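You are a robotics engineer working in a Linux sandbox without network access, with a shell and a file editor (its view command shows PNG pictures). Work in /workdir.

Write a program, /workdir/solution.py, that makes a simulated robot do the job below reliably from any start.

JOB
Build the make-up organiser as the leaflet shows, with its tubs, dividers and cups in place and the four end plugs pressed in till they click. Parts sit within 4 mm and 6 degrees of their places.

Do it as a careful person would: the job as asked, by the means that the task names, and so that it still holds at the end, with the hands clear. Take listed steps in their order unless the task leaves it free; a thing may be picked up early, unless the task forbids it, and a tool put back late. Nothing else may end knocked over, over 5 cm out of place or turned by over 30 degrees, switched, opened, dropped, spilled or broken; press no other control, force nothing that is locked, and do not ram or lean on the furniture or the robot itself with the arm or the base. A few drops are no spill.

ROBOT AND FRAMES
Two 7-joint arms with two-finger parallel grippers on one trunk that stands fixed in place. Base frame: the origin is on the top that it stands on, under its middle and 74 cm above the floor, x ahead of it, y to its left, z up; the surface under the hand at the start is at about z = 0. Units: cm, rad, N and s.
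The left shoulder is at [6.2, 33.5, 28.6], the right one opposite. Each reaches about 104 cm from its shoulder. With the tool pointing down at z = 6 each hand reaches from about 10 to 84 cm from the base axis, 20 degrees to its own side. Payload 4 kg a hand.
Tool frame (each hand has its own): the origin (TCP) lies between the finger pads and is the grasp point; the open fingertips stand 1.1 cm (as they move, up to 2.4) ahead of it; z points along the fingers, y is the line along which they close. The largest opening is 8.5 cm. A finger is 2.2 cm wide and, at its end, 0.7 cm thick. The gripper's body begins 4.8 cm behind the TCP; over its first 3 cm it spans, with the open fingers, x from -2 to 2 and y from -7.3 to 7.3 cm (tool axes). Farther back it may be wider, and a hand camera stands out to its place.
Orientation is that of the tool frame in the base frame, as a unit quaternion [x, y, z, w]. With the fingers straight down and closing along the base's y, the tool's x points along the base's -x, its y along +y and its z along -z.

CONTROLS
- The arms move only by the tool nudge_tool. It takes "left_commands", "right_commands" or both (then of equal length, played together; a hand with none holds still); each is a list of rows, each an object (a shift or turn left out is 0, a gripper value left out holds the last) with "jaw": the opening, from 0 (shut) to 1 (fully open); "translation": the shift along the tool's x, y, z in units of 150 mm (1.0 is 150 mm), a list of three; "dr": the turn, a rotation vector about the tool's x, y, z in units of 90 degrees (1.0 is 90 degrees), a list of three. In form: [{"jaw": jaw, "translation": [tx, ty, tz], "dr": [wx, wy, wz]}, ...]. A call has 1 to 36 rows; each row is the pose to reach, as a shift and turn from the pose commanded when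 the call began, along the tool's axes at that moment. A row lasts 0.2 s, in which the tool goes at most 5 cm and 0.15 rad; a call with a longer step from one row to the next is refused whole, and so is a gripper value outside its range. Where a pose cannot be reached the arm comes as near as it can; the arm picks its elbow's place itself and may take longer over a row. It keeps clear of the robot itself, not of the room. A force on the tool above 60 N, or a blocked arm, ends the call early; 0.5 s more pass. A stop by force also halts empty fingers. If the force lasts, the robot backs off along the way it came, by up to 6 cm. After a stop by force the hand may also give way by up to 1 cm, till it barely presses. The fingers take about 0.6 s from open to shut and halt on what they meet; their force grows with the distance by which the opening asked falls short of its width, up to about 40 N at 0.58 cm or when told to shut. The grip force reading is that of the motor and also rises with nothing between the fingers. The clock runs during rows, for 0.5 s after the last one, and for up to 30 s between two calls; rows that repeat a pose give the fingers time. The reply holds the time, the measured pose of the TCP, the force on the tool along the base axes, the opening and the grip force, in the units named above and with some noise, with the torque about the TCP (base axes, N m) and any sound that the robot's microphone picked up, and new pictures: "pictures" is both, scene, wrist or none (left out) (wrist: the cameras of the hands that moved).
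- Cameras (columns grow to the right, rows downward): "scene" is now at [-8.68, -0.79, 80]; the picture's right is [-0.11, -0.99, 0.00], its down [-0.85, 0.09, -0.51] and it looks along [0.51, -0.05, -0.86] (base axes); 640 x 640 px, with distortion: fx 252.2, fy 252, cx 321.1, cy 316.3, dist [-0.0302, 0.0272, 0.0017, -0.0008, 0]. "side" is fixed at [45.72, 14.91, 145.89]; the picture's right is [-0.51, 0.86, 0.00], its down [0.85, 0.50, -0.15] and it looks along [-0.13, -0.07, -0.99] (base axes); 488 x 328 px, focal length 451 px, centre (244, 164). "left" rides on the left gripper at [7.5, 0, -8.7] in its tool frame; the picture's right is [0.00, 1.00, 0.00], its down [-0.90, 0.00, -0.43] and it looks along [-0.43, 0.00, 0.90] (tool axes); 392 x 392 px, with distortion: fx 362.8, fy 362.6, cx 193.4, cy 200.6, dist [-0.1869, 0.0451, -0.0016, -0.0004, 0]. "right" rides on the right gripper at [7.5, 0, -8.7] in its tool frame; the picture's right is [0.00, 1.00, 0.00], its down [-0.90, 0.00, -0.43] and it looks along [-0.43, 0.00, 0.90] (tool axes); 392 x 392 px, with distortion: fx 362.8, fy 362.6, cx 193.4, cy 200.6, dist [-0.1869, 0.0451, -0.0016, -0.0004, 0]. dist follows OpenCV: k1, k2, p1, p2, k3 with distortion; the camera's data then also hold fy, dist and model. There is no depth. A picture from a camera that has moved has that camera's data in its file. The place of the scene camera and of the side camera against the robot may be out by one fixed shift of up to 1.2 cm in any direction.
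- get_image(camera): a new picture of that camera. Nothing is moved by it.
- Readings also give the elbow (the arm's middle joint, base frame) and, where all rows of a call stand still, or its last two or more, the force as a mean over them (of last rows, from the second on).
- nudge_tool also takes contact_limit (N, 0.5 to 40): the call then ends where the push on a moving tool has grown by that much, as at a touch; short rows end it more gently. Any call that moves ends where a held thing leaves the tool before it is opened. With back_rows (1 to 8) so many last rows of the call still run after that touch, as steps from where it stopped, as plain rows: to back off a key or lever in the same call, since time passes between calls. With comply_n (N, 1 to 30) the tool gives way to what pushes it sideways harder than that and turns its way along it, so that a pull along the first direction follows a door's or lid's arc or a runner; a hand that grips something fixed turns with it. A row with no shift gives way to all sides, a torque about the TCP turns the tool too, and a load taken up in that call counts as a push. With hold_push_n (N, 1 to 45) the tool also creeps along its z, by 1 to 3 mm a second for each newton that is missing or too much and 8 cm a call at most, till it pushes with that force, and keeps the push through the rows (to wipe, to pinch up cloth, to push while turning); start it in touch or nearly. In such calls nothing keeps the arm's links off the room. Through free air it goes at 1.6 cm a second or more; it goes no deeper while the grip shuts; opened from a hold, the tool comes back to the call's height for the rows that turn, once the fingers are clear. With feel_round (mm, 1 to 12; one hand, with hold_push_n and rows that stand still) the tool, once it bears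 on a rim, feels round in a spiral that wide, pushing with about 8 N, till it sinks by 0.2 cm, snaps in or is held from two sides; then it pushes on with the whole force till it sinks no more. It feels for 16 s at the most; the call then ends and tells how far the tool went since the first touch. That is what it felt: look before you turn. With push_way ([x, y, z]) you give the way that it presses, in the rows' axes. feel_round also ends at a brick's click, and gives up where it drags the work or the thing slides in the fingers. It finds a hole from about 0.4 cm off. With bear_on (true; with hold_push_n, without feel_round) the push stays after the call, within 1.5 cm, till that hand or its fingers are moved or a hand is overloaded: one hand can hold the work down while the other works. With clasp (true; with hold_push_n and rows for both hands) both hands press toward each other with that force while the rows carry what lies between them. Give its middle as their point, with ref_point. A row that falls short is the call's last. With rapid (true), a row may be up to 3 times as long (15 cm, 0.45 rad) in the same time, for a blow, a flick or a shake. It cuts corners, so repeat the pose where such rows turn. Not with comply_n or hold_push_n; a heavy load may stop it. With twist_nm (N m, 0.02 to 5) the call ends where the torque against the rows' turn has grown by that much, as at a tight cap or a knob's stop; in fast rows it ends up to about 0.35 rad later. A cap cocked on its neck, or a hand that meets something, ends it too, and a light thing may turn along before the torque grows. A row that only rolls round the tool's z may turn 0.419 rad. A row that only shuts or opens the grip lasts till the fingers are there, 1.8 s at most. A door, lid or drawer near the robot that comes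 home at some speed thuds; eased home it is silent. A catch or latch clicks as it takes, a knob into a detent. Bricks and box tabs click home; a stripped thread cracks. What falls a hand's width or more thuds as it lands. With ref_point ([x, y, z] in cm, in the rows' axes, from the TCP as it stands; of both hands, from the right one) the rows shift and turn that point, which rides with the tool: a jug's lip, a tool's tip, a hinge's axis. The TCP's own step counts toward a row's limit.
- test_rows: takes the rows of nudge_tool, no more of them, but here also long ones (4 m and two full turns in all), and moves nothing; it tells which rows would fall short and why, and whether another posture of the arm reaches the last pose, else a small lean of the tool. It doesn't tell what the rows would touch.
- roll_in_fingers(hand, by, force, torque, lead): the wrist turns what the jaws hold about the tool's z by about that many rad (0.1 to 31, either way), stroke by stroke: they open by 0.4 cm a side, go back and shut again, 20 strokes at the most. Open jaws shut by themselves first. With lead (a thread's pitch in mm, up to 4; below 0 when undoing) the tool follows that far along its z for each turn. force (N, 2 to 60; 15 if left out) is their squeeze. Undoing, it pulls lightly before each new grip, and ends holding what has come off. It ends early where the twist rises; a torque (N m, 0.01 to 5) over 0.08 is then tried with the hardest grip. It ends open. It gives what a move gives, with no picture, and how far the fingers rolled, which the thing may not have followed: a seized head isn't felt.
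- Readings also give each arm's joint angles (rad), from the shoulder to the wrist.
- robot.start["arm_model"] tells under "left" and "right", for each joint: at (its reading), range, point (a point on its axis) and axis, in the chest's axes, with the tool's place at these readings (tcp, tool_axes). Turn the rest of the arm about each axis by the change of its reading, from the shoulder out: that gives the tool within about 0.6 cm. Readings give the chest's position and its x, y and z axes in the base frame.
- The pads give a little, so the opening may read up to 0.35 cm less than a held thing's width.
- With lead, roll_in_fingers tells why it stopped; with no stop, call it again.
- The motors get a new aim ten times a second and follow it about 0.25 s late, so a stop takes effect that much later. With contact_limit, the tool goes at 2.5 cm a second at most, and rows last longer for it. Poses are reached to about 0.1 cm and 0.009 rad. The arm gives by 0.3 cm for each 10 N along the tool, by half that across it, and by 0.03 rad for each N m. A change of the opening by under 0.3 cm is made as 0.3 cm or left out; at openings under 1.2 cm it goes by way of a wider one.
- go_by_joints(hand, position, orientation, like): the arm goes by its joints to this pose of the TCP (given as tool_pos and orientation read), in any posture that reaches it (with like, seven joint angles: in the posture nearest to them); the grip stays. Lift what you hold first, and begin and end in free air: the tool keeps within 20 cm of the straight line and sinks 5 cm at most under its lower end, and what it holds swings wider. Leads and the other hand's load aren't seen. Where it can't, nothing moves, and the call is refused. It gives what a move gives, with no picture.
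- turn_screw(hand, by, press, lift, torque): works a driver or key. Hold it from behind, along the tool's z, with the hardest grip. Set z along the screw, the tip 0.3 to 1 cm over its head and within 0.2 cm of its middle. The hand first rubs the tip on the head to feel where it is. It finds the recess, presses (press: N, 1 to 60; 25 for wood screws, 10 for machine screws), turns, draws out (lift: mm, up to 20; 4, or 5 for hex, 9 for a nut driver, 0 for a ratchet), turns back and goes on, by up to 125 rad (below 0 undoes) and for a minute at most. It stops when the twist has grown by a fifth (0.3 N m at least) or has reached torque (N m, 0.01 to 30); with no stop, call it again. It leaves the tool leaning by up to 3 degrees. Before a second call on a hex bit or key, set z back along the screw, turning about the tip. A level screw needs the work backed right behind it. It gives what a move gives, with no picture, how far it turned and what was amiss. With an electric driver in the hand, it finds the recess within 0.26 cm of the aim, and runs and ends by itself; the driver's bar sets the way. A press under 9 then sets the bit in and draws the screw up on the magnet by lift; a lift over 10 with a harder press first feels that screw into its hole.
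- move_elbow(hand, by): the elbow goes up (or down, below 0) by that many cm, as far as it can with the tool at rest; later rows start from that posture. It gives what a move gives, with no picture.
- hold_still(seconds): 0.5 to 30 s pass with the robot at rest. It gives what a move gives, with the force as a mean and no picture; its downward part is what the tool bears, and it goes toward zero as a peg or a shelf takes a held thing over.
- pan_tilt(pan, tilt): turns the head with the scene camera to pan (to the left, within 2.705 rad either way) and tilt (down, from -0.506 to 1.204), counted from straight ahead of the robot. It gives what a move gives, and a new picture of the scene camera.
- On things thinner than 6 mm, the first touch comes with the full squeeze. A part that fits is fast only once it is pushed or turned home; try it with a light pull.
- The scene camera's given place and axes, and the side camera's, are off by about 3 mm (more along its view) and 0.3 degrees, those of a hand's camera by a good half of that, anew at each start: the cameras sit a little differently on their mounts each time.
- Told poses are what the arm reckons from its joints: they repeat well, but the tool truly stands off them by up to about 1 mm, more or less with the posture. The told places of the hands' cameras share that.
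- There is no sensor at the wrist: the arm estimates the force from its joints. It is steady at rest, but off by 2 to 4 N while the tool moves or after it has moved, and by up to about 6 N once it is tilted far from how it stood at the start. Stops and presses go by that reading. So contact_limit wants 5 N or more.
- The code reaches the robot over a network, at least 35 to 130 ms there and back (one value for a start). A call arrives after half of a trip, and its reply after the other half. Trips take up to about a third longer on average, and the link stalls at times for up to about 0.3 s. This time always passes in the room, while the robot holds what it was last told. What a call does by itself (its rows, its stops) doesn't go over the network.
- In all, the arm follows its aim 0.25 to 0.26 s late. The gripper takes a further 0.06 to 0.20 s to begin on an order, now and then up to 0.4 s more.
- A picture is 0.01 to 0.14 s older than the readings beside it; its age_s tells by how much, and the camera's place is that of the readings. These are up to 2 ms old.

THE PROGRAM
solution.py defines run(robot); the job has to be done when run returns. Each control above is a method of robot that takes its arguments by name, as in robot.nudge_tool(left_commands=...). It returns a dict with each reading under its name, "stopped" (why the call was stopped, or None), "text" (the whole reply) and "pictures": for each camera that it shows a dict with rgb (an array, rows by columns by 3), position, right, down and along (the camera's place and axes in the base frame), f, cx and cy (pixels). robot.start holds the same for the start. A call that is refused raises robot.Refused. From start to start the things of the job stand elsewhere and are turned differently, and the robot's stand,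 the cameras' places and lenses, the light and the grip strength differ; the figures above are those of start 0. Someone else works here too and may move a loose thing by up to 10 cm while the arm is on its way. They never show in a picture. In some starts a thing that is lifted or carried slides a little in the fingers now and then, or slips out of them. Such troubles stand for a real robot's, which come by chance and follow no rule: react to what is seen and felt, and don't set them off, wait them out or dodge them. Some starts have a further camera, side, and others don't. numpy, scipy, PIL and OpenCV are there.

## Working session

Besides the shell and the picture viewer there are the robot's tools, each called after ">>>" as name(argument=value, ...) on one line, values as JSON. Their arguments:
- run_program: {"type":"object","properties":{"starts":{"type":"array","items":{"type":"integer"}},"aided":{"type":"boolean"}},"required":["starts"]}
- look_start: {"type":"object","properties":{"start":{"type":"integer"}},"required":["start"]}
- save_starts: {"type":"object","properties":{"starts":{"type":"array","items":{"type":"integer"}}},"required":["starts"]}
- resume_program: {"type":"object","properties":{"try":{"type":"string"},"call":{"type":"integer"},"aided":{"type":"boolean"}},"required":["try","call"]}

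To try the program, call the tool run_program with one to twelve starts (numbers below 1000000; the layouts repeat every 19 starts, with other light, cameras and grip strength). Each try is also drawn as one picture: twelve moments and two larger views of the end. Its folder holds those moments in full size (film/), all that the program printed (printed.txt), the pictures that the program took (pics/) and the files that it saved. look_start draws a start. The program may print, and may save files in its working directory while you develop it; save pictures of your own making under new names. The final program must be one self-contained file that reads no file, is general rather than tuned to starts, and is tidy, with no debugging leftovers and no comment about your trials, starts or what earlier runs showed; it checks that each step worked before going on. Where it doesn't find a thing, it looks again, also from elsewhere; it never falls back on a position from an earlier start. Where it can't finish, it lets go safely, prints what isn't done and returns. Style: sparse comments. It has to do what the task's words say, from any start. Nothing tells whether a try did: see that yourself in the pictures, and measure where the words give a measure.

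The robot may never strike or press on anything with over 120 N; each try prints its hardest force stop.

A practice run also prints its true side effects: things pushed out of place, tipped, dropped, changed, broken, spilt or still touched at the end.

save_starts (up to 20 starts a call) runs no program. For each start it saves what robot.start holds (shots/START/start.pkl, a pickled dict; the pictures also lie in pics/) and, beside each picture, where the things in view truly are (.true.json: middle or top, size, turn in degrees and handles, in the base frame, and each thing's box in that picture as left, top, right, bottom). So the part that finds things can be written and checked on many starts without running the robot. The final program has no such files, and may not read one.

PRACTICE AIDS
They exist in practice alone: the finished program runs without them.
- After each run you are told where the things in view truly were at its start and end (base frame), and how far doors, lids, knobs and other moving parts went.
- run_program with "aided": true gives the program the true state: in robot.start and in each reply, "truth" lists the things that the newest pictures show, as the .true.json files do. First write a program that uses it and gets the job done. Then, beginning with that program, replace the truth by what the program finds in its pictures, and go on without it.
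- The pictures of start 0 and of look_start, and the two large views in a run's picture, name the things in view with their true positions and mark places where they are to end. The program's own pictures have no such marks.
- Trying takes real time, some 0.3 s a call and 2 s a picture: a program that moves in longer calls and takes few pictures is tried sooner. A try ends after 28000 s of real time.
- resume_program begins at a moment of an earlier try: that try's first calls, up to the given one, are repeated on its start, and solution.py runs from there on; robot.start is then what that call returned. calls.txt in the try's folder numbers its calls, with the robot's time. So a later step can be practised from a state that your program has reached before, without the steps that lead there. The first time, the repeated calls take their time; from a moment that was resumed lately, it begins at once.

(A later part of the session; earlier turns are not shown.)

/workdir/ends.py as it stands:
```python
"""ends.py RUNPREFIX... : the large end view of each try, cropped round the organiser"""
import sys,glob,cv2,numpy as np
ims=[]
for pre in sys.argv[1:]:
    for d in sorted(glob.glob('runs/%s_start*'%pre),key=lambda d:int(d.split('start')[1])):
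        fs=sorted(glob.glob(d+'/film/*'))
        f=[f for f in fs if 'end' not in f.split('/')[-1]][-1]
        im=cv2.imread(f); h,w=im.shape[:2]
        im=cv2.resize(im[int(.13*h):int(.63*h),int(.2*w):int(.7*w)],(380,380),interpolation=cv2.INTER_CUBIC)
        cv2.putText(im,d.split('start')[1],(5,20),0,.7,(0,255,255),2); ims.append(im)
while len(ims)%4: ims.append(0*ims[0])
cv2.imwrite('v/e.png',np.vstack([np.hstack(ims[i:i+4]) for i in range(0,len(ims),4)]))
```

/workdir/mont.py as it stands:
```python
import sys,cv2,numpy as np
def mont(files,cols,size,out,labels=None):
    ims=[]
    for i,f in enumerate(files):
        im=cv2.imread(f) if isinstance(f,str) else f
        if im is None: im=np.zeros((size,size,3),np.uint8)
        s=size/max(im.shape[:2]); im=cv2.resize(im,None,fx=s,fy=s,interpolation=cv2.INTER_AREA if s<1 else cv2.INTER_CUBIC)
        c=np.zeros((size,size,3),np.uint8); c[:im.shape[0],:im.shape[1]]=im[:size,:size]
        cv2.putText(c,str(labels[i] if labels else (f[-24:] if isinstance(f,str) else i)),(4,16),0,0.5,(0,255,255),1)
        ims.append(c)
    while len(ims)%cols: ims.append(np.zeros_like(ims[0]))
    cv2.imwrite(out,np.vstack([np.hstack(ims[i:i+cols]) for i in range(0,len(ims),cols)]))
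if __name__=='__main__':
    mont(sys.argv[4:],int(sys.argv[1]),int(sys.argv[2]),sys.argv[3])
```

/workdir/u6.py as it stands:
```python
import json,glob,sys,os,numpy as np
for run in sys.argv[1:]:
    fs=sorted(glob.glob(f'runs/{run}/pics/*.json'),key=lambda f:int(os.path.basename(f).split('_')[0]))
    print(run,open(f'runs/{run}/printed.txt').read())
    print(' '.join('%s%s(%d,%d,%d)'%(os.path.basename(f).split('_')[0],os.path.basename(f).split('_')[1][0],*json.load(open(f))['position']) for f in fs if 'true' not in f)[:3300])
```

>>> run_program(starts=[100,101,102,103,104,105,106,107,108,109,110,111])

```text
start 100: the program ran to its end; ended at 1206 s after 461 calls; force stops 0; side effects: none; picture: runs/051_start100/film.png
truly, at the start (base frame, cm): rack base middle [36.4, 3.9, 1.3], turned 14.0 degrees; grooved shelf middle [49.4, 46.3, 2.0], turned 20.0 degrees; ringed shelf middle [44.8, -37.5, 2.0], turned 100.0 degrees; rack post middle [27.9, 36.1, 4.8], turned -89.0 degrees; rack post middle [27.8, 40.9, 4.8], turned -89.0 degrees; rack post middle [33.5, 36.1, 4.8], turned -89.0 degrees; rack post middle [33.4, 40.9, 4.8], turned -89.0 degrees; little tub middle [30.5, 47.5, 2.5], turned -89.0 degrees; brush cup middle [45.8, 24.5, 3.5], turned -10.0 degrees; shelf divider middle [30.7, 30.3, 2.6], turned -89.0 degrees; rack post middle [27.2, -27.4, 4.8], turned -93.0 degrees; rack post middle [26.9, -32.2, 4.8], turned -93.0 degrees; rack post middle [32.8, -27.7, 4.8], turned -93.0 degrees; rack post middle [32.5, -32.5, 4.8], turned -93.0 degrees; little tub middle [29.4, -39.0, 2.5], turned -93.0 degrees; brush cup middle [48.1, -16.5, 3.5], turned -93.0 degrees
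truly, at the end (base frame, cm): rack base middle [36.6, 4.0, 1.3], turned 14.0 degrees; grooved shelf middle [36.6, 4.0, 9.6], turned 14.0 degrees; ringed shelf middle [36.6, 4.0, 18.5], turned -166.0 degrees; rack post middle [25.8, 6.8, 13.9], turned -116.0 degrees; rack post middle [47.4, 1.2, 13.9], turned -92.0 degrees; rack post middle [44.9, 11.5, 5.1], turned 92.0 degrees; rack post middle [44.9, 11.5, 13.9], turned -129.0 degrees; little tub middle [32.6, 3.0, 2.8], turned -166.0 degrees; brush cup middle [40.7, 4.9, 21.6], turned 102.0 degrees; shelf divider middle [33.3, 3.2, 11.8], turned -166.0 degrees; rack post middle [28.3, -3.5, 5.1], turned 180.0 degrees; rack post middle [28.4, -3.5, 13.9], turned -161.0 degrees; rack post middle [47.4, 1.2, 5.1], turned 157.0 degrees; rack post middle [25.8, 6.8, 5.1], turned -69.0 degrees; little tub middle [40.6, 5.1, 2.8], turned 14.0 degrees; brush cup middle [32.6, 3.0, 21.6], turned 154.0 degrees
The organiser is built.

start 101: the program ran to its end; ended at 1496 s after 570 calls; force stops 0; side effects: none; picture: runs/051_start101/film.png
truly, at the start (base frame, cm): rack base middle [33.6, 5.8, 1.3], turned -89.0 degrees; grooved shelf middle [40.9, 44.1, 2.0], turned 118.0 degrees; ringed shelf middle [35.0, -35.7, 2.0], turned -93.0 degrees; rack post middle [17.4, 37.1, 4.8], turned -92.0 degrees; rack post middle [17.6, 41.9, 4.8], turned -92.0 degrees; rack post middle [23.0, 36.9, 4.8], turned -92.0 degrees; rack post middle [23.2, 41.7, 4.8], turned -92.0 degrees; little tub middle [20.7, 48.4, 2.5], turned -92.0 degrees; brush cup middle [37.2, 24.3, 3.5], turned -92.0 degrees; shelf divider middle [20.0, 31.2, 2.6], turned -92.0 degrees; rack post middle [18.2, -26.3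, 4.8], turned -90.0 degrees; rack post middle [18.2, -31.1, 4.8], turned -90.0 degrees; rack post middle [23.8, -26.3, 4.8], turned -90.0 degrees; rack post middle [23.8, -31.1, 4.8], turned -90.0 degrees; little tub middle [21.0, -37.7, 2.5], turned -90.0 degrees; brush cup middle [38.5, -14.3, 3.5], turned -90.0 degrees
truly, at the end (base frame, cm): rack base middle [33.6, 5.7, 1.3], turned -88.0 degrees; grooved shelf middle [33.6, 5.7, 9.6], turned 92.0 degrees; ringed shelf middle [33.6, 5.7, 18.5], turned -88.0 degrees; rack post middle [28.6, -4.3, 13.9], turned -100.0 degrees; rack post middle [38.6, 15.6, 13.9], turned 104.0 degrees; rack post middle [28.0, 15.3, 13.9], turned -74.0 degrees; rack post middle [38.6, 15.6, 5.1], turned 110.0 degrees; little tub middle [33.5, 9.7, 2.8], turned 92.0 degrees; brush cup middle [33.5, 9.9, 21.6], turned 109.0 degrees; shelf divider middle [33.7, 2.3, 11.8], turned -88.0 degrees; rack post middle [28.0, 15.3, 5.1], turned 175.0 degrees; little tub middle [33.8, 1.6, 2.8], turned -88.0 degrees; brush cup middle [33.8, 1.5, 21.6], turned -130.0 degrees; shelf divider middle [33.6, 9.1, 11.8], turned -88.0 degrees; end plug middle [28.6, -4.3, 20.2], turned -47.0 degrees; end plug middle [28.0, 15.3, 20.2], turned -1.0 degrees
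Trouble: the tub doesn't go into its place.
Trouble: the part slipped out of the fingers.
Trouble: the part slipped out of the fingers.
The organiser is built.

start 102: the program ran to its end; ended at 1245 s after 497 calls; force stops 0; side effects: none; picture: runs/051_start102/film.png
truly, at the start (base frame, cm): rack base middle [33.2, 9.4, 1.3], turned -98.0 degrees; grooved shelf middle [45.7, 46.5, 2.2], turned -90.0 degrees; ringed shelf middle [47.9, -31.2, 2.0], turned 127.0 degrees; rack post middle [28.2, 42.3, 4.8], turned -90.0 degrees; rack post middle [28.2, 47.1, 4.8], turned -90.0 degrees; rack post middle [33.8, 42.3, 4.8], turned -90.0 degrees; rack post middle [33.8, 47.1, 4.8], turned -90.0 degrees; little tub middle [31.0, 53.7, 2.5], turned -90.0 degrees; brush cup middle [48.5, 30.3, 3.5], turned -90.0 degrees; shelf divider middle [31.0, 36.5, 2.6], turned -90.0 degrees; rack post middle [26.3, -21.3, 4.8], turned -97.0 degrees; rack post middle [25.7, -26.1, 4.8], turned -97.0 degrees; rack post middle [31.8, -22.0, 4.8], turned -97.0 degrees; rack post middle [31.2, -26.8, 4.8], turned -97.0 degrees; little tub middle [27.6, -33.0, 2.5], turned -97.0 degrees; brush cup middle [44.3, -10.7, 3.5], turned -36.0 degrees
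truly, at the end (base frame, cm): rack base middle [33.3, 9.4, 1.3], turned -98.0 degrees; grooved shelf middle [33.3, 9.4, 9.6], turned -98.0 degrees; ringed shelf middle [33.3, 9.4, 18.5], turned 82.0 degrees; rack post middle [37.2, -1.1, 5.1], turned 67.0 degrees; rack post middle [40.0, 18.4, 13.9], turned -73.0 degrees; rack post middle [40.0, 18.3, 5.1], turned 113.0 degrees; rack post middle [26.7, 0.4, 5.1], turned 161.0 degrees; little tub middle [34.0, 13.5, 2.8], turned -98.0 degrees; brush cup middle [32.8, 5.2, 21.6], turned -119.0 degrees; shelf divider middle [33.9, 12.7, 11.8], turned -98.0 degrees; rack post middle [26.7, 0.4, 13.9], turned 168.0 degrees; rack post middle [37.2, -1.1, 13.9], turned 167.0 degrees; rack post middle [29.5, 19.8, 5.1], turned 148.0 degrees; rack post middle [29.5, 19.8, 13.9], turned 177.0 degrees; little tub middle [32.8, 5.3, 2.8], turned -98.0 degrees; brush cup middle [33.9, 13.6, 21.6], turned -40.0 degrees
The organiser is built.

start 103: the program ran to its end; ended at 1159 s after 448 calls; force stops 0; side effects: none; picture: runs/051_start103/film.png
truly, at the start (base frame, cm): rack base middle [24.3, -2.8, 1.3], turned 145.0 degrees; grooved shelf middle [43.5, 33.9, 2.0], turned -17.0 degrees; ringed shelf middle [40.0, -49.4, 2.0], turned -127.0 degrees; rack post middle [18.2, 27.3, 4.8], turned -90.0 degrees; rack post middle [18.2, 32.1, 4.8], turned -90.0 degrees; rack post middle [23.8, 27.3, 4.8], turned -90.0 degrees; rack post middle [23.8, 32.1, 4.8], turned -90.0 degrees; little tub middle [21.0, 38.7, 2.5], turned -90.0 degrees; brush cup middle [38.5, 15.3, 3.5], turned -90.0 degrees; shelf divider middle [21.0, 21.5, 2.6], turned -90.0 degrees; rack post middle [18.2, -36.3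, 4.8], turned -90.0 degrees; rack post middle [18.2, -41.1, 4.8], turned -90.0 degrees; rack post middle [23.8, -36.3, 4.8], turned -90.0 degrees; rack post middle [23.8, -41.1, 4.8], turned -90.0 degrees; little tub middle [21.0, -47.7, 2.5], turned -90.0 degrees; brush cup middle [34.1, -26.6, 3.5], turned 28.0 degrees
truly, at the end (base frame, cm): rack base middle [24.3, -2.8, 1.3], turned 145.0 degrees; grooved shelf middle [24.3, -2.8, 9.6], turned -35.0 degrees; ringed shelf middle [24.3, -2.8, 18.5], turned -35.0 degrees; rack post middle [29.3, -12.8, 5.1], turned -27.0 degrees; rack post middle [35.4, -4.1, 13.9], turned -26.0 degrees; rack post middle [13.3, -1.5, 5.1], turned -47.0 degrees; rack post middle [19.4, 7.1, 5.1], turned -137.0 degrees; little tub middle [27.7, -5.3, 2.8], turned 145.0 degrees; brush cup middle [27.8, -5.2, 21.6], turned -14.0 degrees; shelf divider middle [27.1, -4.9, 11.8], turned -35.0 degrees; rack post middle [29.3, -12.8, 13.9], turned -121.0 degrees; rack post middle [19.3, 7.1, 13.9], turned -94.0 degrees; rack post middle [13.3, -1.5, 13.9], turned -91.0 degrees; rack post middle [35.4, -4.2, 5.1], turned -81.0 degrees; little tub middle [21.1, -0.4, 2.8], turned -35.0 degrees; brush cup middle [20.9, -0.3, 21.6], turned -54.0 degrees
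The organiser is built.

start 104: the program ran to its end; ended at 1182 s after 461 calls; force stops 0; side effects: none; picture: runs/051_start104/film.png
truly, at the start (base frame, cm): rack base middle [35.6, 5.6, 1.3], turned 158.0 degrees; grooved shelf middle [46.8, 37.7, 2.0], turned -177.0 degrees; ringed shelf middle [46.1, -30.0, 2.0], turned -34.0 degrees; rack post middle [23.2, 37.3, 4.8], turned -90.0 degrees; rack post middle [23.2, 42.1, 4.8], turned -90.0 degrees; rack post middle [28.8, 37.3, 4.8], turned -90.0 degrees; rack post middle [28.8, 42.1, 4.8], turned -90.0 degrees; little tub middle [26.0, 48.7, 2.5], turned -90.0 degrees; brush cup middle [43.5, 25.3, 3.5], turned -90.0 degrees; shelf divider middle [26.0, 31.5, 2.6], turned -90.0 degrees; rack post middle [23.2, -26.3, 4.8], turned -90.0 degrees; rack post middle [23.2, -31.1, 4.8], turned -90.0 degrees; rack post middle [28.8, -26.3, 4.8], turned -90.0 degrees; rack post middle [28.8, -31.1, 4.8], turned -90.0 degrees; little tub middle [26.0, -37.7, 2.5], turned -90.0 degrees; brush cup middle [43.5, -14.3, 3.5], turned -90.0 degrees
truly, at the end (base frame, cm): rack base middle [35.6, 5.6, 1.3], turned 158.0 degrees; grooved shelf middle [35.6, 5.6, 9.6], turned 158.0 degrees; ringed shelf middle [35.7, 5.6, 18.5], turned -22.0 degrees; rack post middle [42.7, -3.0, 13.9], turned 86.0 degrees; rack post middle [28.6, 14.2, 13.9], turned -156.0 degrees; rack post middle [46.7, 6.8, 5.1], turned 117.0 degrees; rack post middle [24.6, 4.4, 13.9], turned -108.0 degrees; little tub middle [31.8, 7.0, 2.8], turned 158.0 degrees; brush cup middle [39.6, 4.0, 21.6], turned 30.0 degrees; shelf divider middle [32.5, 6.8, 11.8], turned 158.0 degrees; rack post middle [42.7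, -3.0, 5.1], turned -66.0 degrees; rack post middle [46.7, 6.8, 13.9], turned 36.0 degrees; rack post middle [24.5, 4.4, 5.1], turned -154.0 degrees; rack post middle [28.6, 14.2, 5.1], turned -123.0 degrees; little tub middle [39.5, 4.1, 2.8], turned -22.0 degrees; brush cup middle [31.7, 7.2, 21.6], turned -82.0 degrees
The organiser is built.

start 105: the program ran to its end; ended at 1188 s after 466 calls; force stops 0; side effects: none; picture: runs/051_start105/film.png
truly, at the start (base frame, cm): rack base middle [35.9, 6.9, 1.3], turned -1.0 degrees; grooved shelf middle [44.2, 41.0, 2.0], turned -82.0 degrees; ringed shelf middle [43.5, -37.2, 2.0], turned -8.0 degrees; rack post middle [20.0, 32.1, 4.8], turned -91.0 degrees; rack post middle [20.1, 36.9, 4.8], turned -91.0 degrees; rack post middle [25.6, 32.0, 4.8], turned -91.0 degrees; rack post middle [25.7, 36.8, 4.8], turned -91.0 degrees; little tub middle [23.0, 43.4, 2.5], turned -91.0 degrees; brush cup middle [40.1, 19.7, 3.5], turned -91.0 degrees; shelf divider middle [22.7, 26.2, 2.6], turned -91.0 degrees; rack post middle [22.4, -29.9, 4.8], turned -93.0 degrees; rack post middle [22.2, -34.7, 4.8], turned -93.0 degrees; rack post middle [28.0, -30.1, 4.8], turned -93.0 degrees; rack post middle [27.8, -34.9, 4.8], turned -93.0 degrees; little tub middle [24.7, -41.4, 2.5], turned -93.0 degrees; brush cup middle [39.0, -20.4, 3.5], turned -152.0 degrees
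truly, at the end (base frame, cm): rack base middle [35.9, 6.9, 1.3], turned -1.0 degrees; grooved shelf middle [36.0, 7.0, 9.6], turned 179.0 degrees; ringed shelf middle [36.0, 7.0, 18.5], turned -1.0 degrees; rack post middle [26.2, 1.8, 13.9], turned -52.0 degrees; rack post middle [26.3, 12.4, 13.9], turned -127.0 degrees; rack post middle [26.1, 1.8, 5.1], turned -19.0 degrees; rack post middle [45.9, 12.1, 13.9], turned 107.0 degrees; little tub middle [40.2, 6.8, 2.8], turned 179.0 degrees; brush cup middle [31.9, 7.0, 21.6], turned 23.0 degrees; shelf divider middle [39.4, 7.0, 11.8], turned 179.0 degrees; rack post middle [26.2, 12.4, 5.1], turned 175.0 degrees; rack post middle [45.8, 1.6, 13.9], turned -177.0 degrees; rack post middle [45.8, 12.1, 5.1], turned -24.0 degrees; rack post middle [45.7, 1.5, 5.1], turned 4.0 degrees; little tub middle [31.9, 7.1, 2.8], turned -1.0 degrees; brush cup middle [40.2, 6.9, 21.6], turned 151.0 degrees
The organiser is built.

start 106: the program ran to its end; ended at 1217 s after 440 calls; force stops 0; side effects: none; picture: runs/051_start106/film.png
truly, at the start (base frame, cm): rack base middle [28.5, -1.4, 1.3], turned 145.0 degrees; grooved shelf middle [43.3, 37.3, 2.0], turned -85.0 degrees; ringed shelf middle [46.4, -38.1, 2.0], turned 170.0 degrees; rack post middle [19.1, 31.0, 4.8], turned -85.0 degrees; rack post middle [18.6, 35.8, 4.8], turned -85.0 degrees; rack post middle [24.6, 31.5, 4.8], turned -85.0 degrees; rack post middle [24.2, 36.3, 4.8], turned -85.0 degrees; little tub middle [20.8, 42.6, 2.5], turned -85.0 degrees; brush cup middle [39.2, 20.8, 3.5], turned -115.0 degrees; shelf divider middle [22.4, 25.5, 2.6], turned -85.0 degrees; rack post middle [22.0, -33.3, 4.8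], turned -90.0 degrees; rack post middle [22.0, -38.1, 4.8], turned -90.0 degrees; rack post middle [27.6, -33.3, 4.8], turned -90.0 degrees; rack post middle [27.6, -38.1, 4.8], turned -90.0 degrees; little tub middle [24.8, -44.7, 2.5], turned -90.0 degrees; brush cup middle [42.3, -21.3, 3.5], turned -90.0 degrees
truly, at the end (base frame, cm): rack base middle [28.6, -1.5, 1.3], turned 145.0 degrees; grooved shelf middle [28.6, -1.5, 9.6], turned -35.0 degrees; ringed shelf middle [28.6, -1.5, 18.5], turned 145.0 degrees; rack post middle [33.6, -11.4, 13.9], turned -25.0 degrees; rack post middle [39.7, -2.8, 13.9], turned -53.0 degrees; rack post middle [17.6, -0.1, 5.1], turned -84.0 degrees; rack post middle [23.7, 8.5, 5.1], turned -176.0 degrees; little tub middle [32.0, -4.0, 2.8], turned 145.0 degrees; brush cup middle [32.1, -3.9, 21.6], turned 7.0 degrees; shelf divider middle [25.9, 0.6, 11.8], turned -35.0 degrees; rack post middle [17.6, -0.1, 13.9], turned -162.0 degrees; rack post middle [23.7, 8.5, 13.9], turned -130.0 degrees; rack post middle [33.6, -11.4, 5.1], turned -139.0 degrees; rack post middle [39.7, -2.8, 5.1], turned -141.0 degrees; little tub middle [25.3, 1.0, 2.8], turned -35.0 degrees; brush cup middle [25.2, 1.0, 21.6], turned -115.0 degrees
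Trouble: the part slipped out of the fingers.
The organiser is built.

start 107: the program ran to its end; ended at 1709 s after 725 calls; force stops 0; side effects: none; picture: runs/051_start107/film.png
truly, at the start (base frame, cm): rack base middle [30.2, 4.8, 1.3], turned -177.0 degrees; grooved shelf middle [44.7, 47.0, 2.0], turned 167.0 degrees; ringed shelf middle [42.4, -34.5, 2.0], turned 59.0 degrees; rack post middle [21.7, 35.0, 4.8], turned -89.0 degrees; rack post middle [21.6, 39.8, 4.8], turned -89.0 degrees; rack post middle [27.3, 35.1, 4.8], turned -89.0 degrees; rack post middle [27.2, 39.9, 4.8], turned -89.0 degrees; little tub middle [24.3, 46.5, 2.5], turned -89.0 degrees; brush cup middle [39.2, 25.8, 3.5], turned 90.0 degrees; shelf divider middle [24.6, 29.3, 2.6], turned -89.0 degrees; rack post middle [20.4, -25.0, 4.8], turned -93.0 degrees; rack post middle [20.1, -29.8, 4.8], turned -93.0 degrees; rack post middle [26.0, -25.3, 4.8], turned -93.0 degrees; rack post middle [25.7, -30.1, 4.8], turned -93.0 degrees; little tub middle [22.5, -36.5, 2.5], turned -93.0 degrees; brush cup middle [39.1, -15.1, 3.5], turned 16.0 degrees
truly, at the end (base frame, cm): rack base middle [30.2, 4.8, 1.3], turned -178.0 degrees; grooved shelf middle [30.2, 4.8, 9.6], turned 2.0 degrees; ringed shelf middle [30.3, 4.7, 18.5], turned 2.0 degrees; rack post middle [40.3, -0.1, 13.9], turned -49.0 degrees; rack post middle [39.8, 10.5, 13.9], turned 52.0 degrees; rack post middle [20.7, -1.0, 13.9], turned 95.0 degrees; rack post middle [39.8, 10.4, 5.1], turned 127.0 degrees; little tub middle [34.3, 4.8, 2.8], turned -178.0 degrees; brush cup middle [34.5, 5.0, 21.6], turned 127.0 degrees; shelf divider middle [26.8, 4.7, 11.8], turned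 -178.0 degrees; rack post middle [20.6, -0.9, 5.1], turned -150.0 degrees; rack post middle [20.2, 9.6, 13.9], turned -167.0 degrees; rack post middle [40.2, -0.1, 5.1], turned -66.0 degrees; rack post middle [20.2, 9.7, 5.1], turned -129.0 degrees; little tub middle [26.0, 4.7, 2.8], turned -178.0 degrees; brush cup middle [26.1, 4.6, 21.6], turned 35.0 degrees
Trouble: the part slipped out of the fingers.
Trouble: no post can be taken up.
Trouble: the right arm finds no free way.
The organiser is built.

start 108: the program ran to its end; ended at 1151 s after 440 calls; force stops 0; side effects: none; picture: runs/051_start108/film.png
truly, at the start (base frame, cm): rack base middle [44.3, 7.8, 1.3], turned -83.0 degrees; grooved shelf middle [52.1, 40.4, 2.0], turned -93.0 degrees; ringed shelf middle [45.9, -38.4, 2.0], turned -2.0 degrees; rack post middle [28.2, 37.3, 4.8], turned -90.0 degrees; rack post middle [28.2, 42.1, 4.8], turned -90.0 degrees; rack post middle [33.8, 37.3, 4.8], turned -90.0 degrees; rack post middle [33.8, 42.1, 4.8], turned -90.0 degrees; little tub middle [31.0, 48.7, 2.5], turned -90.0 degrees; brush cup middle [48.5, 25.3, 3.5], turned -90.0 degrees; shelf divider middle [31.0, 31.5, 2.6], turned -90.0 degrees; rack post middle [25.9, -24.3, 4.8], turned -98.0 degrees; rack post middle [25.3, -29.0, 4.8], turned -98.0 degrees; rack post middle [31.5, -25.0, 4.8], turned -98.0 degrees; rack post middle [30.8, -29.8, 4.8], turned -98.0 degrees; little tub middle [27.2, -35.9, 2.5], turned -98.0 degrees; brush cup middle [44.6, -15.1, 3.5], turned 73.0 degrees
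truly, at the end (base frame, cm): rack base middle [44.3, 7.7, 1.3], turned -82.0 degrees; grooved shelf middle [44.3, 7.7, 9.6], turned -82.0 degrees; ringed shelf middle [45.9, -38.4, 2.0], turned -2.0 degrees; rack post middle [50.8, -1.3, 5.1], turned 55.0 degrees; rack post middle [28.1, 42.0, 4.8], turned -90.0 degrees; rack post middle [48.2, 18.1, 5.1], turned -81.0 degrees; rack post middle [40.3, -2.8, 5.1], turned 158.0 degrees; little tub middle [43.8, 11.7, 2.8], turned 98.0 degrees; brush cup middle [48.4, 25.2, 3.5], turned -90.0 degrees; shelf divider middle [29.4, 27.4, 1.7], turned -158.0 degrees; rack post middle [25.9, -24.3, 4.8], turned -98.0 degrees; rack post middle [25.3, -29.0, 4.8], turned -98.0 degrees; rack post middle [37.7, 16.7, 5.1], turned 138.0 degrees; rack post middle [30.8, -29.8, 4.8], turned -98.0 degrees; little tub middle [44.9, 3.5, 2.8], turned -82.0 degrees; brush cup middle [44.6, -15.1, 3.5], turned 73.0 degrees
Trouble: the part slipped out of the fingers.
Trouble: the fingers missed the divider.
Trouble: the fingers missed the divider.
Trouble: the fingers met something at the divider.
Trouble: the divider isn't where it was.
Not done: 1 x ringed shelf, 2 x cup, 1 x divider, 4 x post, 4 x plug

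start 109: the program ran to its end; ended at 1294 s after 497 calls; force stops 0; side effects: none; picture: runs/051_start109/film.png
truly, at the start (base frame, cm): rack base middle [43.5, 5.5, 1.3], turned -90.0 degrees; grooved shelf middle [50.8, 41.5, 2.0], turned -179.0 degrees; ringed shelf middle [53.4, -29.5, 2.0], turned -9.0 degrees; rack post middle [28.2, 37.3, 4.8], turned -90.0 degrees; rack post middle [28.2, 42.1, 4.8], turned -90.0 degrees; rack post middle [33.8, 37.3, 4.8], turned -90.0 degrees; rack post middle [33.8, 42.1, 4.8], turned -90.0 degrees; little tub middle [31.0, 48.7, 2.5], turned -90.0 degrees; brush cup middle [43.6, 26.4, 3.5], turned -17.0 degrees; shelf divider middle [31.0, 31.5, 2.6], turned -90.0 degrees; rack post middle [26.8, -24.4, 4.8], turned -95.0 degrees; rack post middle [26.4, -29.1, 4.8], turned -95.0 degrees; rack post middle [32.3, -24.8, 4.8], turned -95.0 degrees; rack post middle [32.0, -29.6, 4.8], turned -95.0 degrees; little tub middle [28.6, -36.0, 2.5], turned -95.0 degrees; brush cup middle [47.7, -16.6, 3.5], turned 169.0 degrees
truly, at the end (base frame, cm): rack base middle [43.5, 5.6, 1.3], turned -90.0 degrees; grooved shelf middle [43.6, 5.5, 9.6], turned -90.0 degrees; ringed shelf middle [43.6, 5.5, 18.5], turned 90.0 degrees; rack post middle [48.9, -4.2, 5.1], turned 52.0 degrees; rack post middle [48.8, 15.4, 13.9], turned -14.0 degrees; rack post middle [48.8, 15.4, 5.1], turned 106.0 degrees; rack post middle [38.3, -4.3, 5.1], turned -59.0 degrees; little tub middle [43.7, 1.5, 2.8], turned -90.0 degrees; brush cup middle [43.6, 9.8, 21.6], turned -7.0 degrees; shelf divider middle [43.5, 9.0, 11.8], turned -90.0 degrees; rack post middle [38.4, -4.3, 13.9], turned -163.0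 degrees; rack post middle [49.0, -4.2, 13.9], turned -171.0 degrees; rack post middle [38.2, 15.3, 5.1], turned 141.0 degrees; rack post middle [38.2, 15.3, 13.9], turned 92.0 degrees; little tub middle [43.4, 9.8, 2.8], turned 90.0 degrees; brush cup middle [43.6, 1.3, 21.6], turned 130.0 degrees
Trouble: the part slipped out of the fingers.
The organiser is built.

start 110: the program ran to its end; ended at 1133 s after 479 calls; force stops 0; side effects: none; picture: runs/051_start110/film.png
truly, at the start (base frame, cm): rack base middle [32.7, 6.5, 1.3], turned -90.0 degrees; grooved shelf middle [40.7, 46.5, 2.2], turned -90.0 degrees; ringed shelf middle [43.3, -30.1, 2.0], turned -73.0 degrees; rack post middle [23.2, 42.3, 4.8], turned -90.0 degrees; rack post middle [23.2, 47.1, 4.8], turned -90.0 degrees; rack post middle [28.8, 42.3, 4.8], turned -90.0 degrees; rack post middle [28.8, 47.1, 4.8], turned -90.0 degrees; little tub middle [26.0, 53.7, 2.5], turned -90.0 degrees; brush cup middle [44.4, 23.6, 3.0], turned -67.0 degrees; shelf divider middle [26.0, 36.5, 2.6], turned -90.0 degrees; rack post middle [21.8, -22.6, 4.8], turned -93.0 degrees; rack post middle [21.6, -27.4, 4.8], turned -93.0 degrees; rack post middle [27.4, -22.8, 4.8], turned -93.0 degrees; rack post middle [27.2, -27.6, 4.8], turned -93.0 degrees; little tub middle [24.0, -34.1, 2.5], turned -93.0 degrees; brush cup middle [42.6, -11.5, 3.5], turned -93.0 degrees
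truly, at the end (base frame, cm): rack base middle [32.9, 6.5, 1.3], turned -90.0 degrees; grooved shelf middle [32.9, 6.5, 9.6], turned -90.0 degrees; ringed shelf middle [33.0, 6.5, 18.5], turned -90.0 degrees; rack post middle [38.2, -3.3, 5.1], turned 87.0 degrees; rack post middle [38.2, 16.3, 5.1], turned 122.0 degrees; rack post middle [27.6, -3.3, 5.1], turned 176.0 degrees; little tub middle [32.9, 10.6, 2.8], turned -90.0 degrees; brush cup middle [33.1, 2.3, 21.6], turned -56.0 degrees; shelf divider middle [33.0, 9.9, 11.8], turned -90.0 degrees; rack post middle [27.7, -3.3, 13.9], turned 174.0 degrees; rack post middle [38.3, -3.3, 13.9], turned 174.0 degrees; rack post middle [27.6, 16.3, 5.1], turned 161.0 degrees; rack post middle [27.6, 16.3, 13.9], turned -166.0 degrees; little tub middle [33.0, 2.3, 2.8], turned -90.0 degrees; brush cup middle [33.0, 10.7, 21.6], turned -130.0 degrees; shelf divider middle [33.0, 3.1, 11.8], turned -90.0 degrees
The organiser is built.

start 111: the program ran to its end; ended at 1352 s after 532 calls; force stops 0; side effects: none; picture: runs/051_start111/film.png
truly, at the start (base frame, cm): rack base middle [38.0, -4.3, 1.3], turned 45.0 degrees; grooved shelf middle [47.2, 32.5, 2.0], turned -160.0 degrees; ringed shelf middle [52.9, -43.2, 2.0], turned 173.0 degrees; rack post middle [24.8, 27.1, 4.8], turned -91.0 degrees; rack post middle [24.9, 31.9, 4.8], turned -91.0 degrees; rack post middle [30.4, 27.0, 4.8], turned -91.0 degrees; rack post middle [30.5, 31.8, 4.8], turned -91.0 degrees; little tub middle [27.8, 38.4, 2.5], turned -91.0 degrees; brush cup middle [46.5, 14.5, 3.5], turned -136.0 degrees; shelf divider middle [27.6, 21.2, 2.6], turned -91.0 degrees; rack post middle [28.2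, -36.3, 4.8], turned -90.0 degrees; rack post middle [28.2, -41.1, 4.8], turned -90.0 degrees; rack post middle [33.8, -36.3, 4.8], turned -90.0 degrees; rack post middle [33.8, -41.1, 4.8], turned -90.0 degrees; little tub middle [31.0, -47.7, 2.5], turned -90.0 degrees; brush cup middle [44.2, -26.2, 3.5], turned 130.0 degrees
truly, at the end (base frame, cm): rack base middle [38.1, -4.5, 1.3], turned 45.0 degrees; grooved shelf middle [38.2, -4.4, 9.6], turned -135.0 degrees; ringed shelf middle [38.3, -4.4, 18.5], turned -135.0 degrees; rack post middle [27.5, -7.6, 13.9], turned -43.0 degrees; rack post middle [35.0, -15.1, 13.9], turned -62.0 degrees; rack post middle [27.5, -7.6, 5.1], turned -109.0 degrees; rack post middle [34.9, -15.1, 5.1], turned -176.0 degrees; little tub middle [35.3, -7.4, 2.8], turned -135.0 degrees; brush cup middle [35.3, -7.4, 21.6], turned -98.0 degrees; shelf divider middle [40.6, -2.1, 11.8], turned -135.0 degrees; rack post middle [48.9, -1.3, 13.9], turned -166.0 degrees; rack post middle [41.5, 6.2, 13.9], turned 135.0 degrees; rack post middle [41.4, 6.2, 5.1], turned -163.0 degrees; rack post middle [48.9, -1.3, 5.1], turned -174.0 degrees; little tub middle [41.2, -1.5, 2.8], turned -135.0 degrees; brush cup middle [41.3, -1.5, 21.6], turned 57.0 degrees
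Trouble: the cup isn't where it was.
The organiser is built.
```

```bash
cd /workdir && python ends.py 051 && python u6.py 051_start108 | tail -c 2400
```

```text
051_start108 Trouble: the part slipped out of the fingers.
Trouble: the fingers missed the divider.
Trouble: the fingers missed the divider.
Trouble: the fingers met something at the divider.
Trouble: the divider isn't where it was.
Not done: 1 x ringed shelf, 2 x cup, 1 x divider, 4 x post, 4 x plug

000l(38,29,39) 000s(-25,60,79) 000s(6,7,116) 000r(37,-9,37) 014l(30,44,46) 015l(48,45,46) 017l(46,26,46) 018l(42,8,46) 020l(28,8,46) 021l(30,26,46) 027r(30,-44,46) 029r(48,-45,46) 030r(46,-26,46) 032r(41,-8,46) 033r(28,-8,46) 035r(30,-26,46) 040l(33,9,18) 044l(43,19,18) 052l(27,28,18) 065l(22,15,18) 070l(33,25,18) 078l(20,29,22) 087r(27,-3,18) 089r(41,0,18) 095r(36,-19,18) 099r(27,-15,21) 103r(14,-8,19) 106r(29,-4,18) 113l(34,24,23) 121l(25,7,23) 132l(54,24,23) 134l(42,25,20) 137l(42,38,20) 144l(31,18,20) 148r(36,-7,20) 149r(23,-7,20) 152r(42,-19,20) 157l(46,-9,24) 166l(31,58,20) 167l(35,58,14) 181l(40,1,13) 187l(45,2,20) 192r(46,-9,25) 193r(25,-46,20) 194r(30,-46,14) 200r(50,-5,13) 207r(46,-6,20) 211r(38,-18,22) 212r(39,-18,19) 219r(39,6,18) 225r(39,6,22) 230l(38,45,22) 231l(39,45,19) 235l(52,27,18) 240l(52,27,22) 243l(42,46,22) 244l(42,46,19) 251l(41,-12,18) 257l(41,-12,18) 263l(41,-11,22) 268l(33,45,22) 269l(33,45,19) 280l(41,-5,18) 286l(41,-5,22) 292l(43,18,28) 293l(52,51,29) 294l(59,47,16) 298l(49,16,23) 305l(42,18,37) 309l(42,31,21) 310l(41,31,15) 314l(44,26,16) 319l(30,44,46) 320l(48,45,46) 321l(46,26,46) 322l(42,8,46) 323l(28,8,46) 325l(30,26,46) 330r(29,-44,46) 331r(47,-45,46) 332r(46,-26,46) 334r(42,-8,46) 335r(27,-8,46) 336r(30,-26,46) 342l(32,14,19) 345l(43,21,19) 352l(32,34,22) 357r(40,-20,21) 358r(39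,-20,15) 364r(34,9,23) 378r(32,9,31) 386l(37,24,22) 387l(45,25,14) 393l(30,44,46) 394l(48,45,46) 395l(46,26,46) 396l(42,8,46) 397l(28,8,46) 398l(30,26,46) 404r(30,-44,46) 405r(48,-45,46) 406r(46,-26,46) 407r(42,-8,46) 408r(28,-8,46) 410r(30,-26,46) 419l(26,31,22) 420l(32,33,14) 432l(30,44,46) 435l(48,45,46) 437l(46,26,46) 438l(42,8,46) 439l(28,8,46) 440l(30,26,46) 445r(30,-44,46) 446r(47,-45,46) 447r(45,-26,46) 448r(42,-8,46) 449r(28,-8,46) 451r(30,-26,46) 460l(25,31,22) 461l(30,33,14) 470l(30,44,46) 471l(48,45,46) 472l(46,26,46) 473l(42,8,46) 474l(28,8,46) 476l(30,26,46) 481r(30,-44,46) 482r(48,-45,46) 483r(46,-26,46) 484r(41,-8,46) 485r(28,-8,46) 486r(29,-26,46) 490l(44,34,15) 492l(34,34,8)
```

View /workdir/v/e.png

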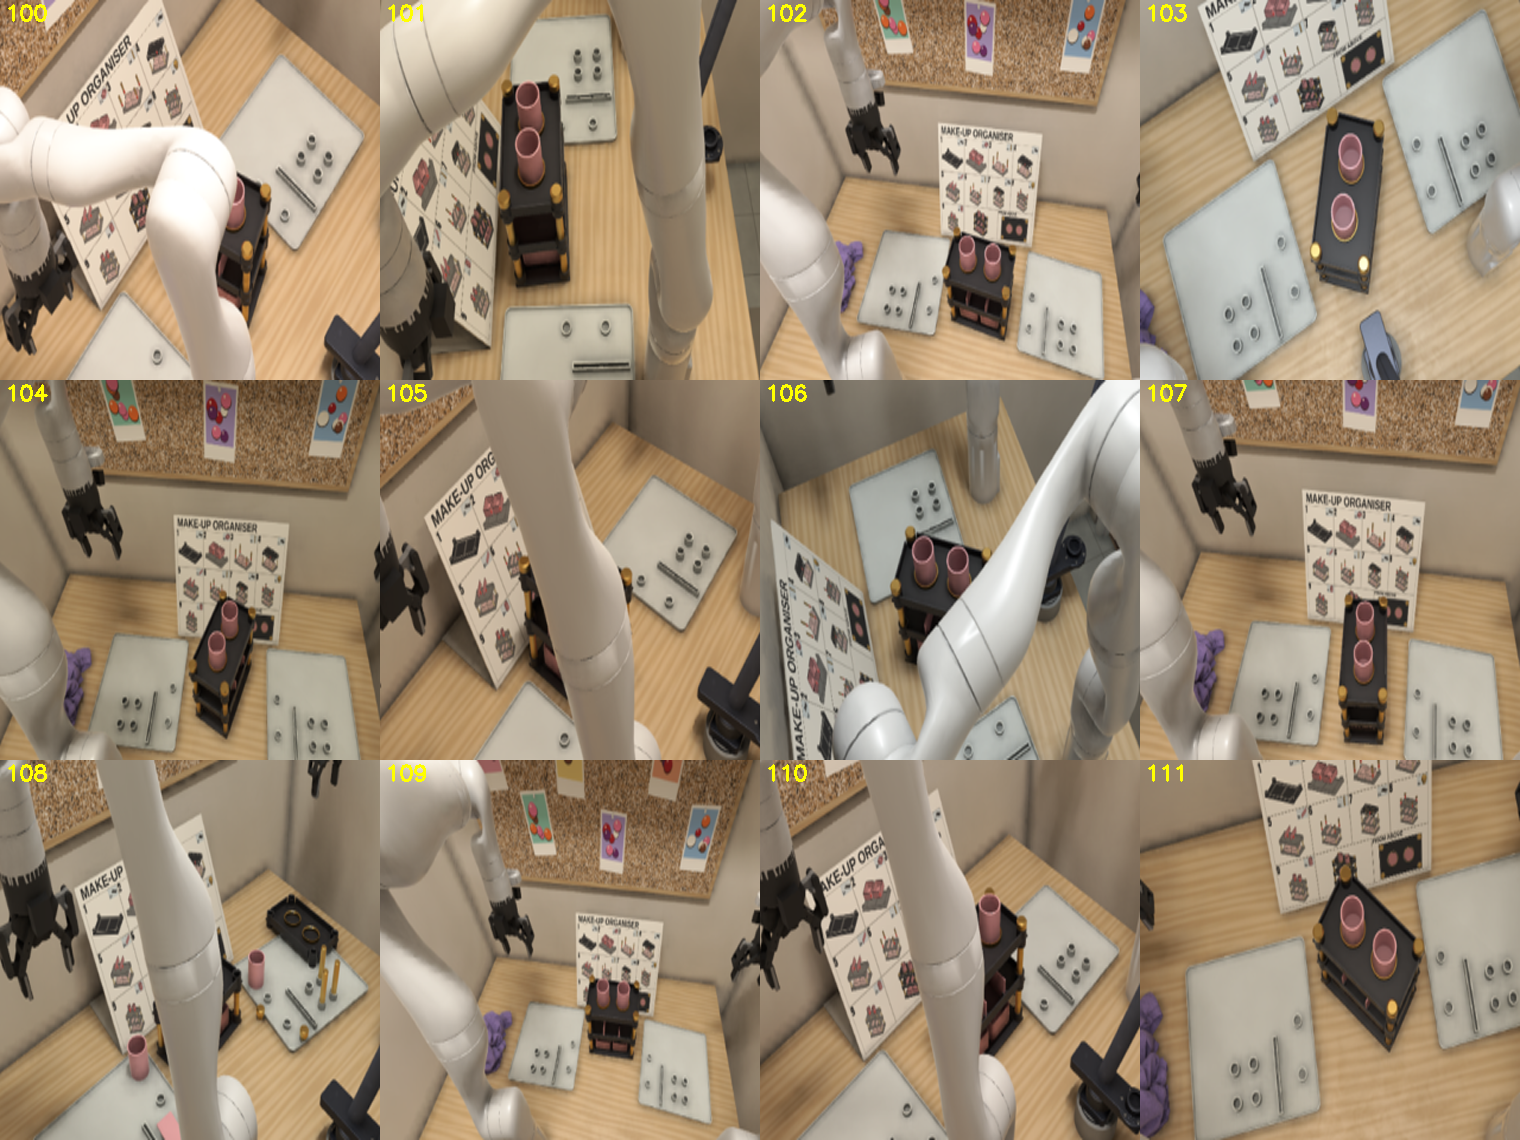

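```bash
cd /workdir && P=runs/051_start108/pics; python mont.py 4 385 v/o.png $(for n in 314_left 342_left 345_left 352_left 386_left 387_left 419_left 420_left 460_left 461_left 490_left 492_left; do echo $P/$n.png; done)
```

```text
(no output)
```

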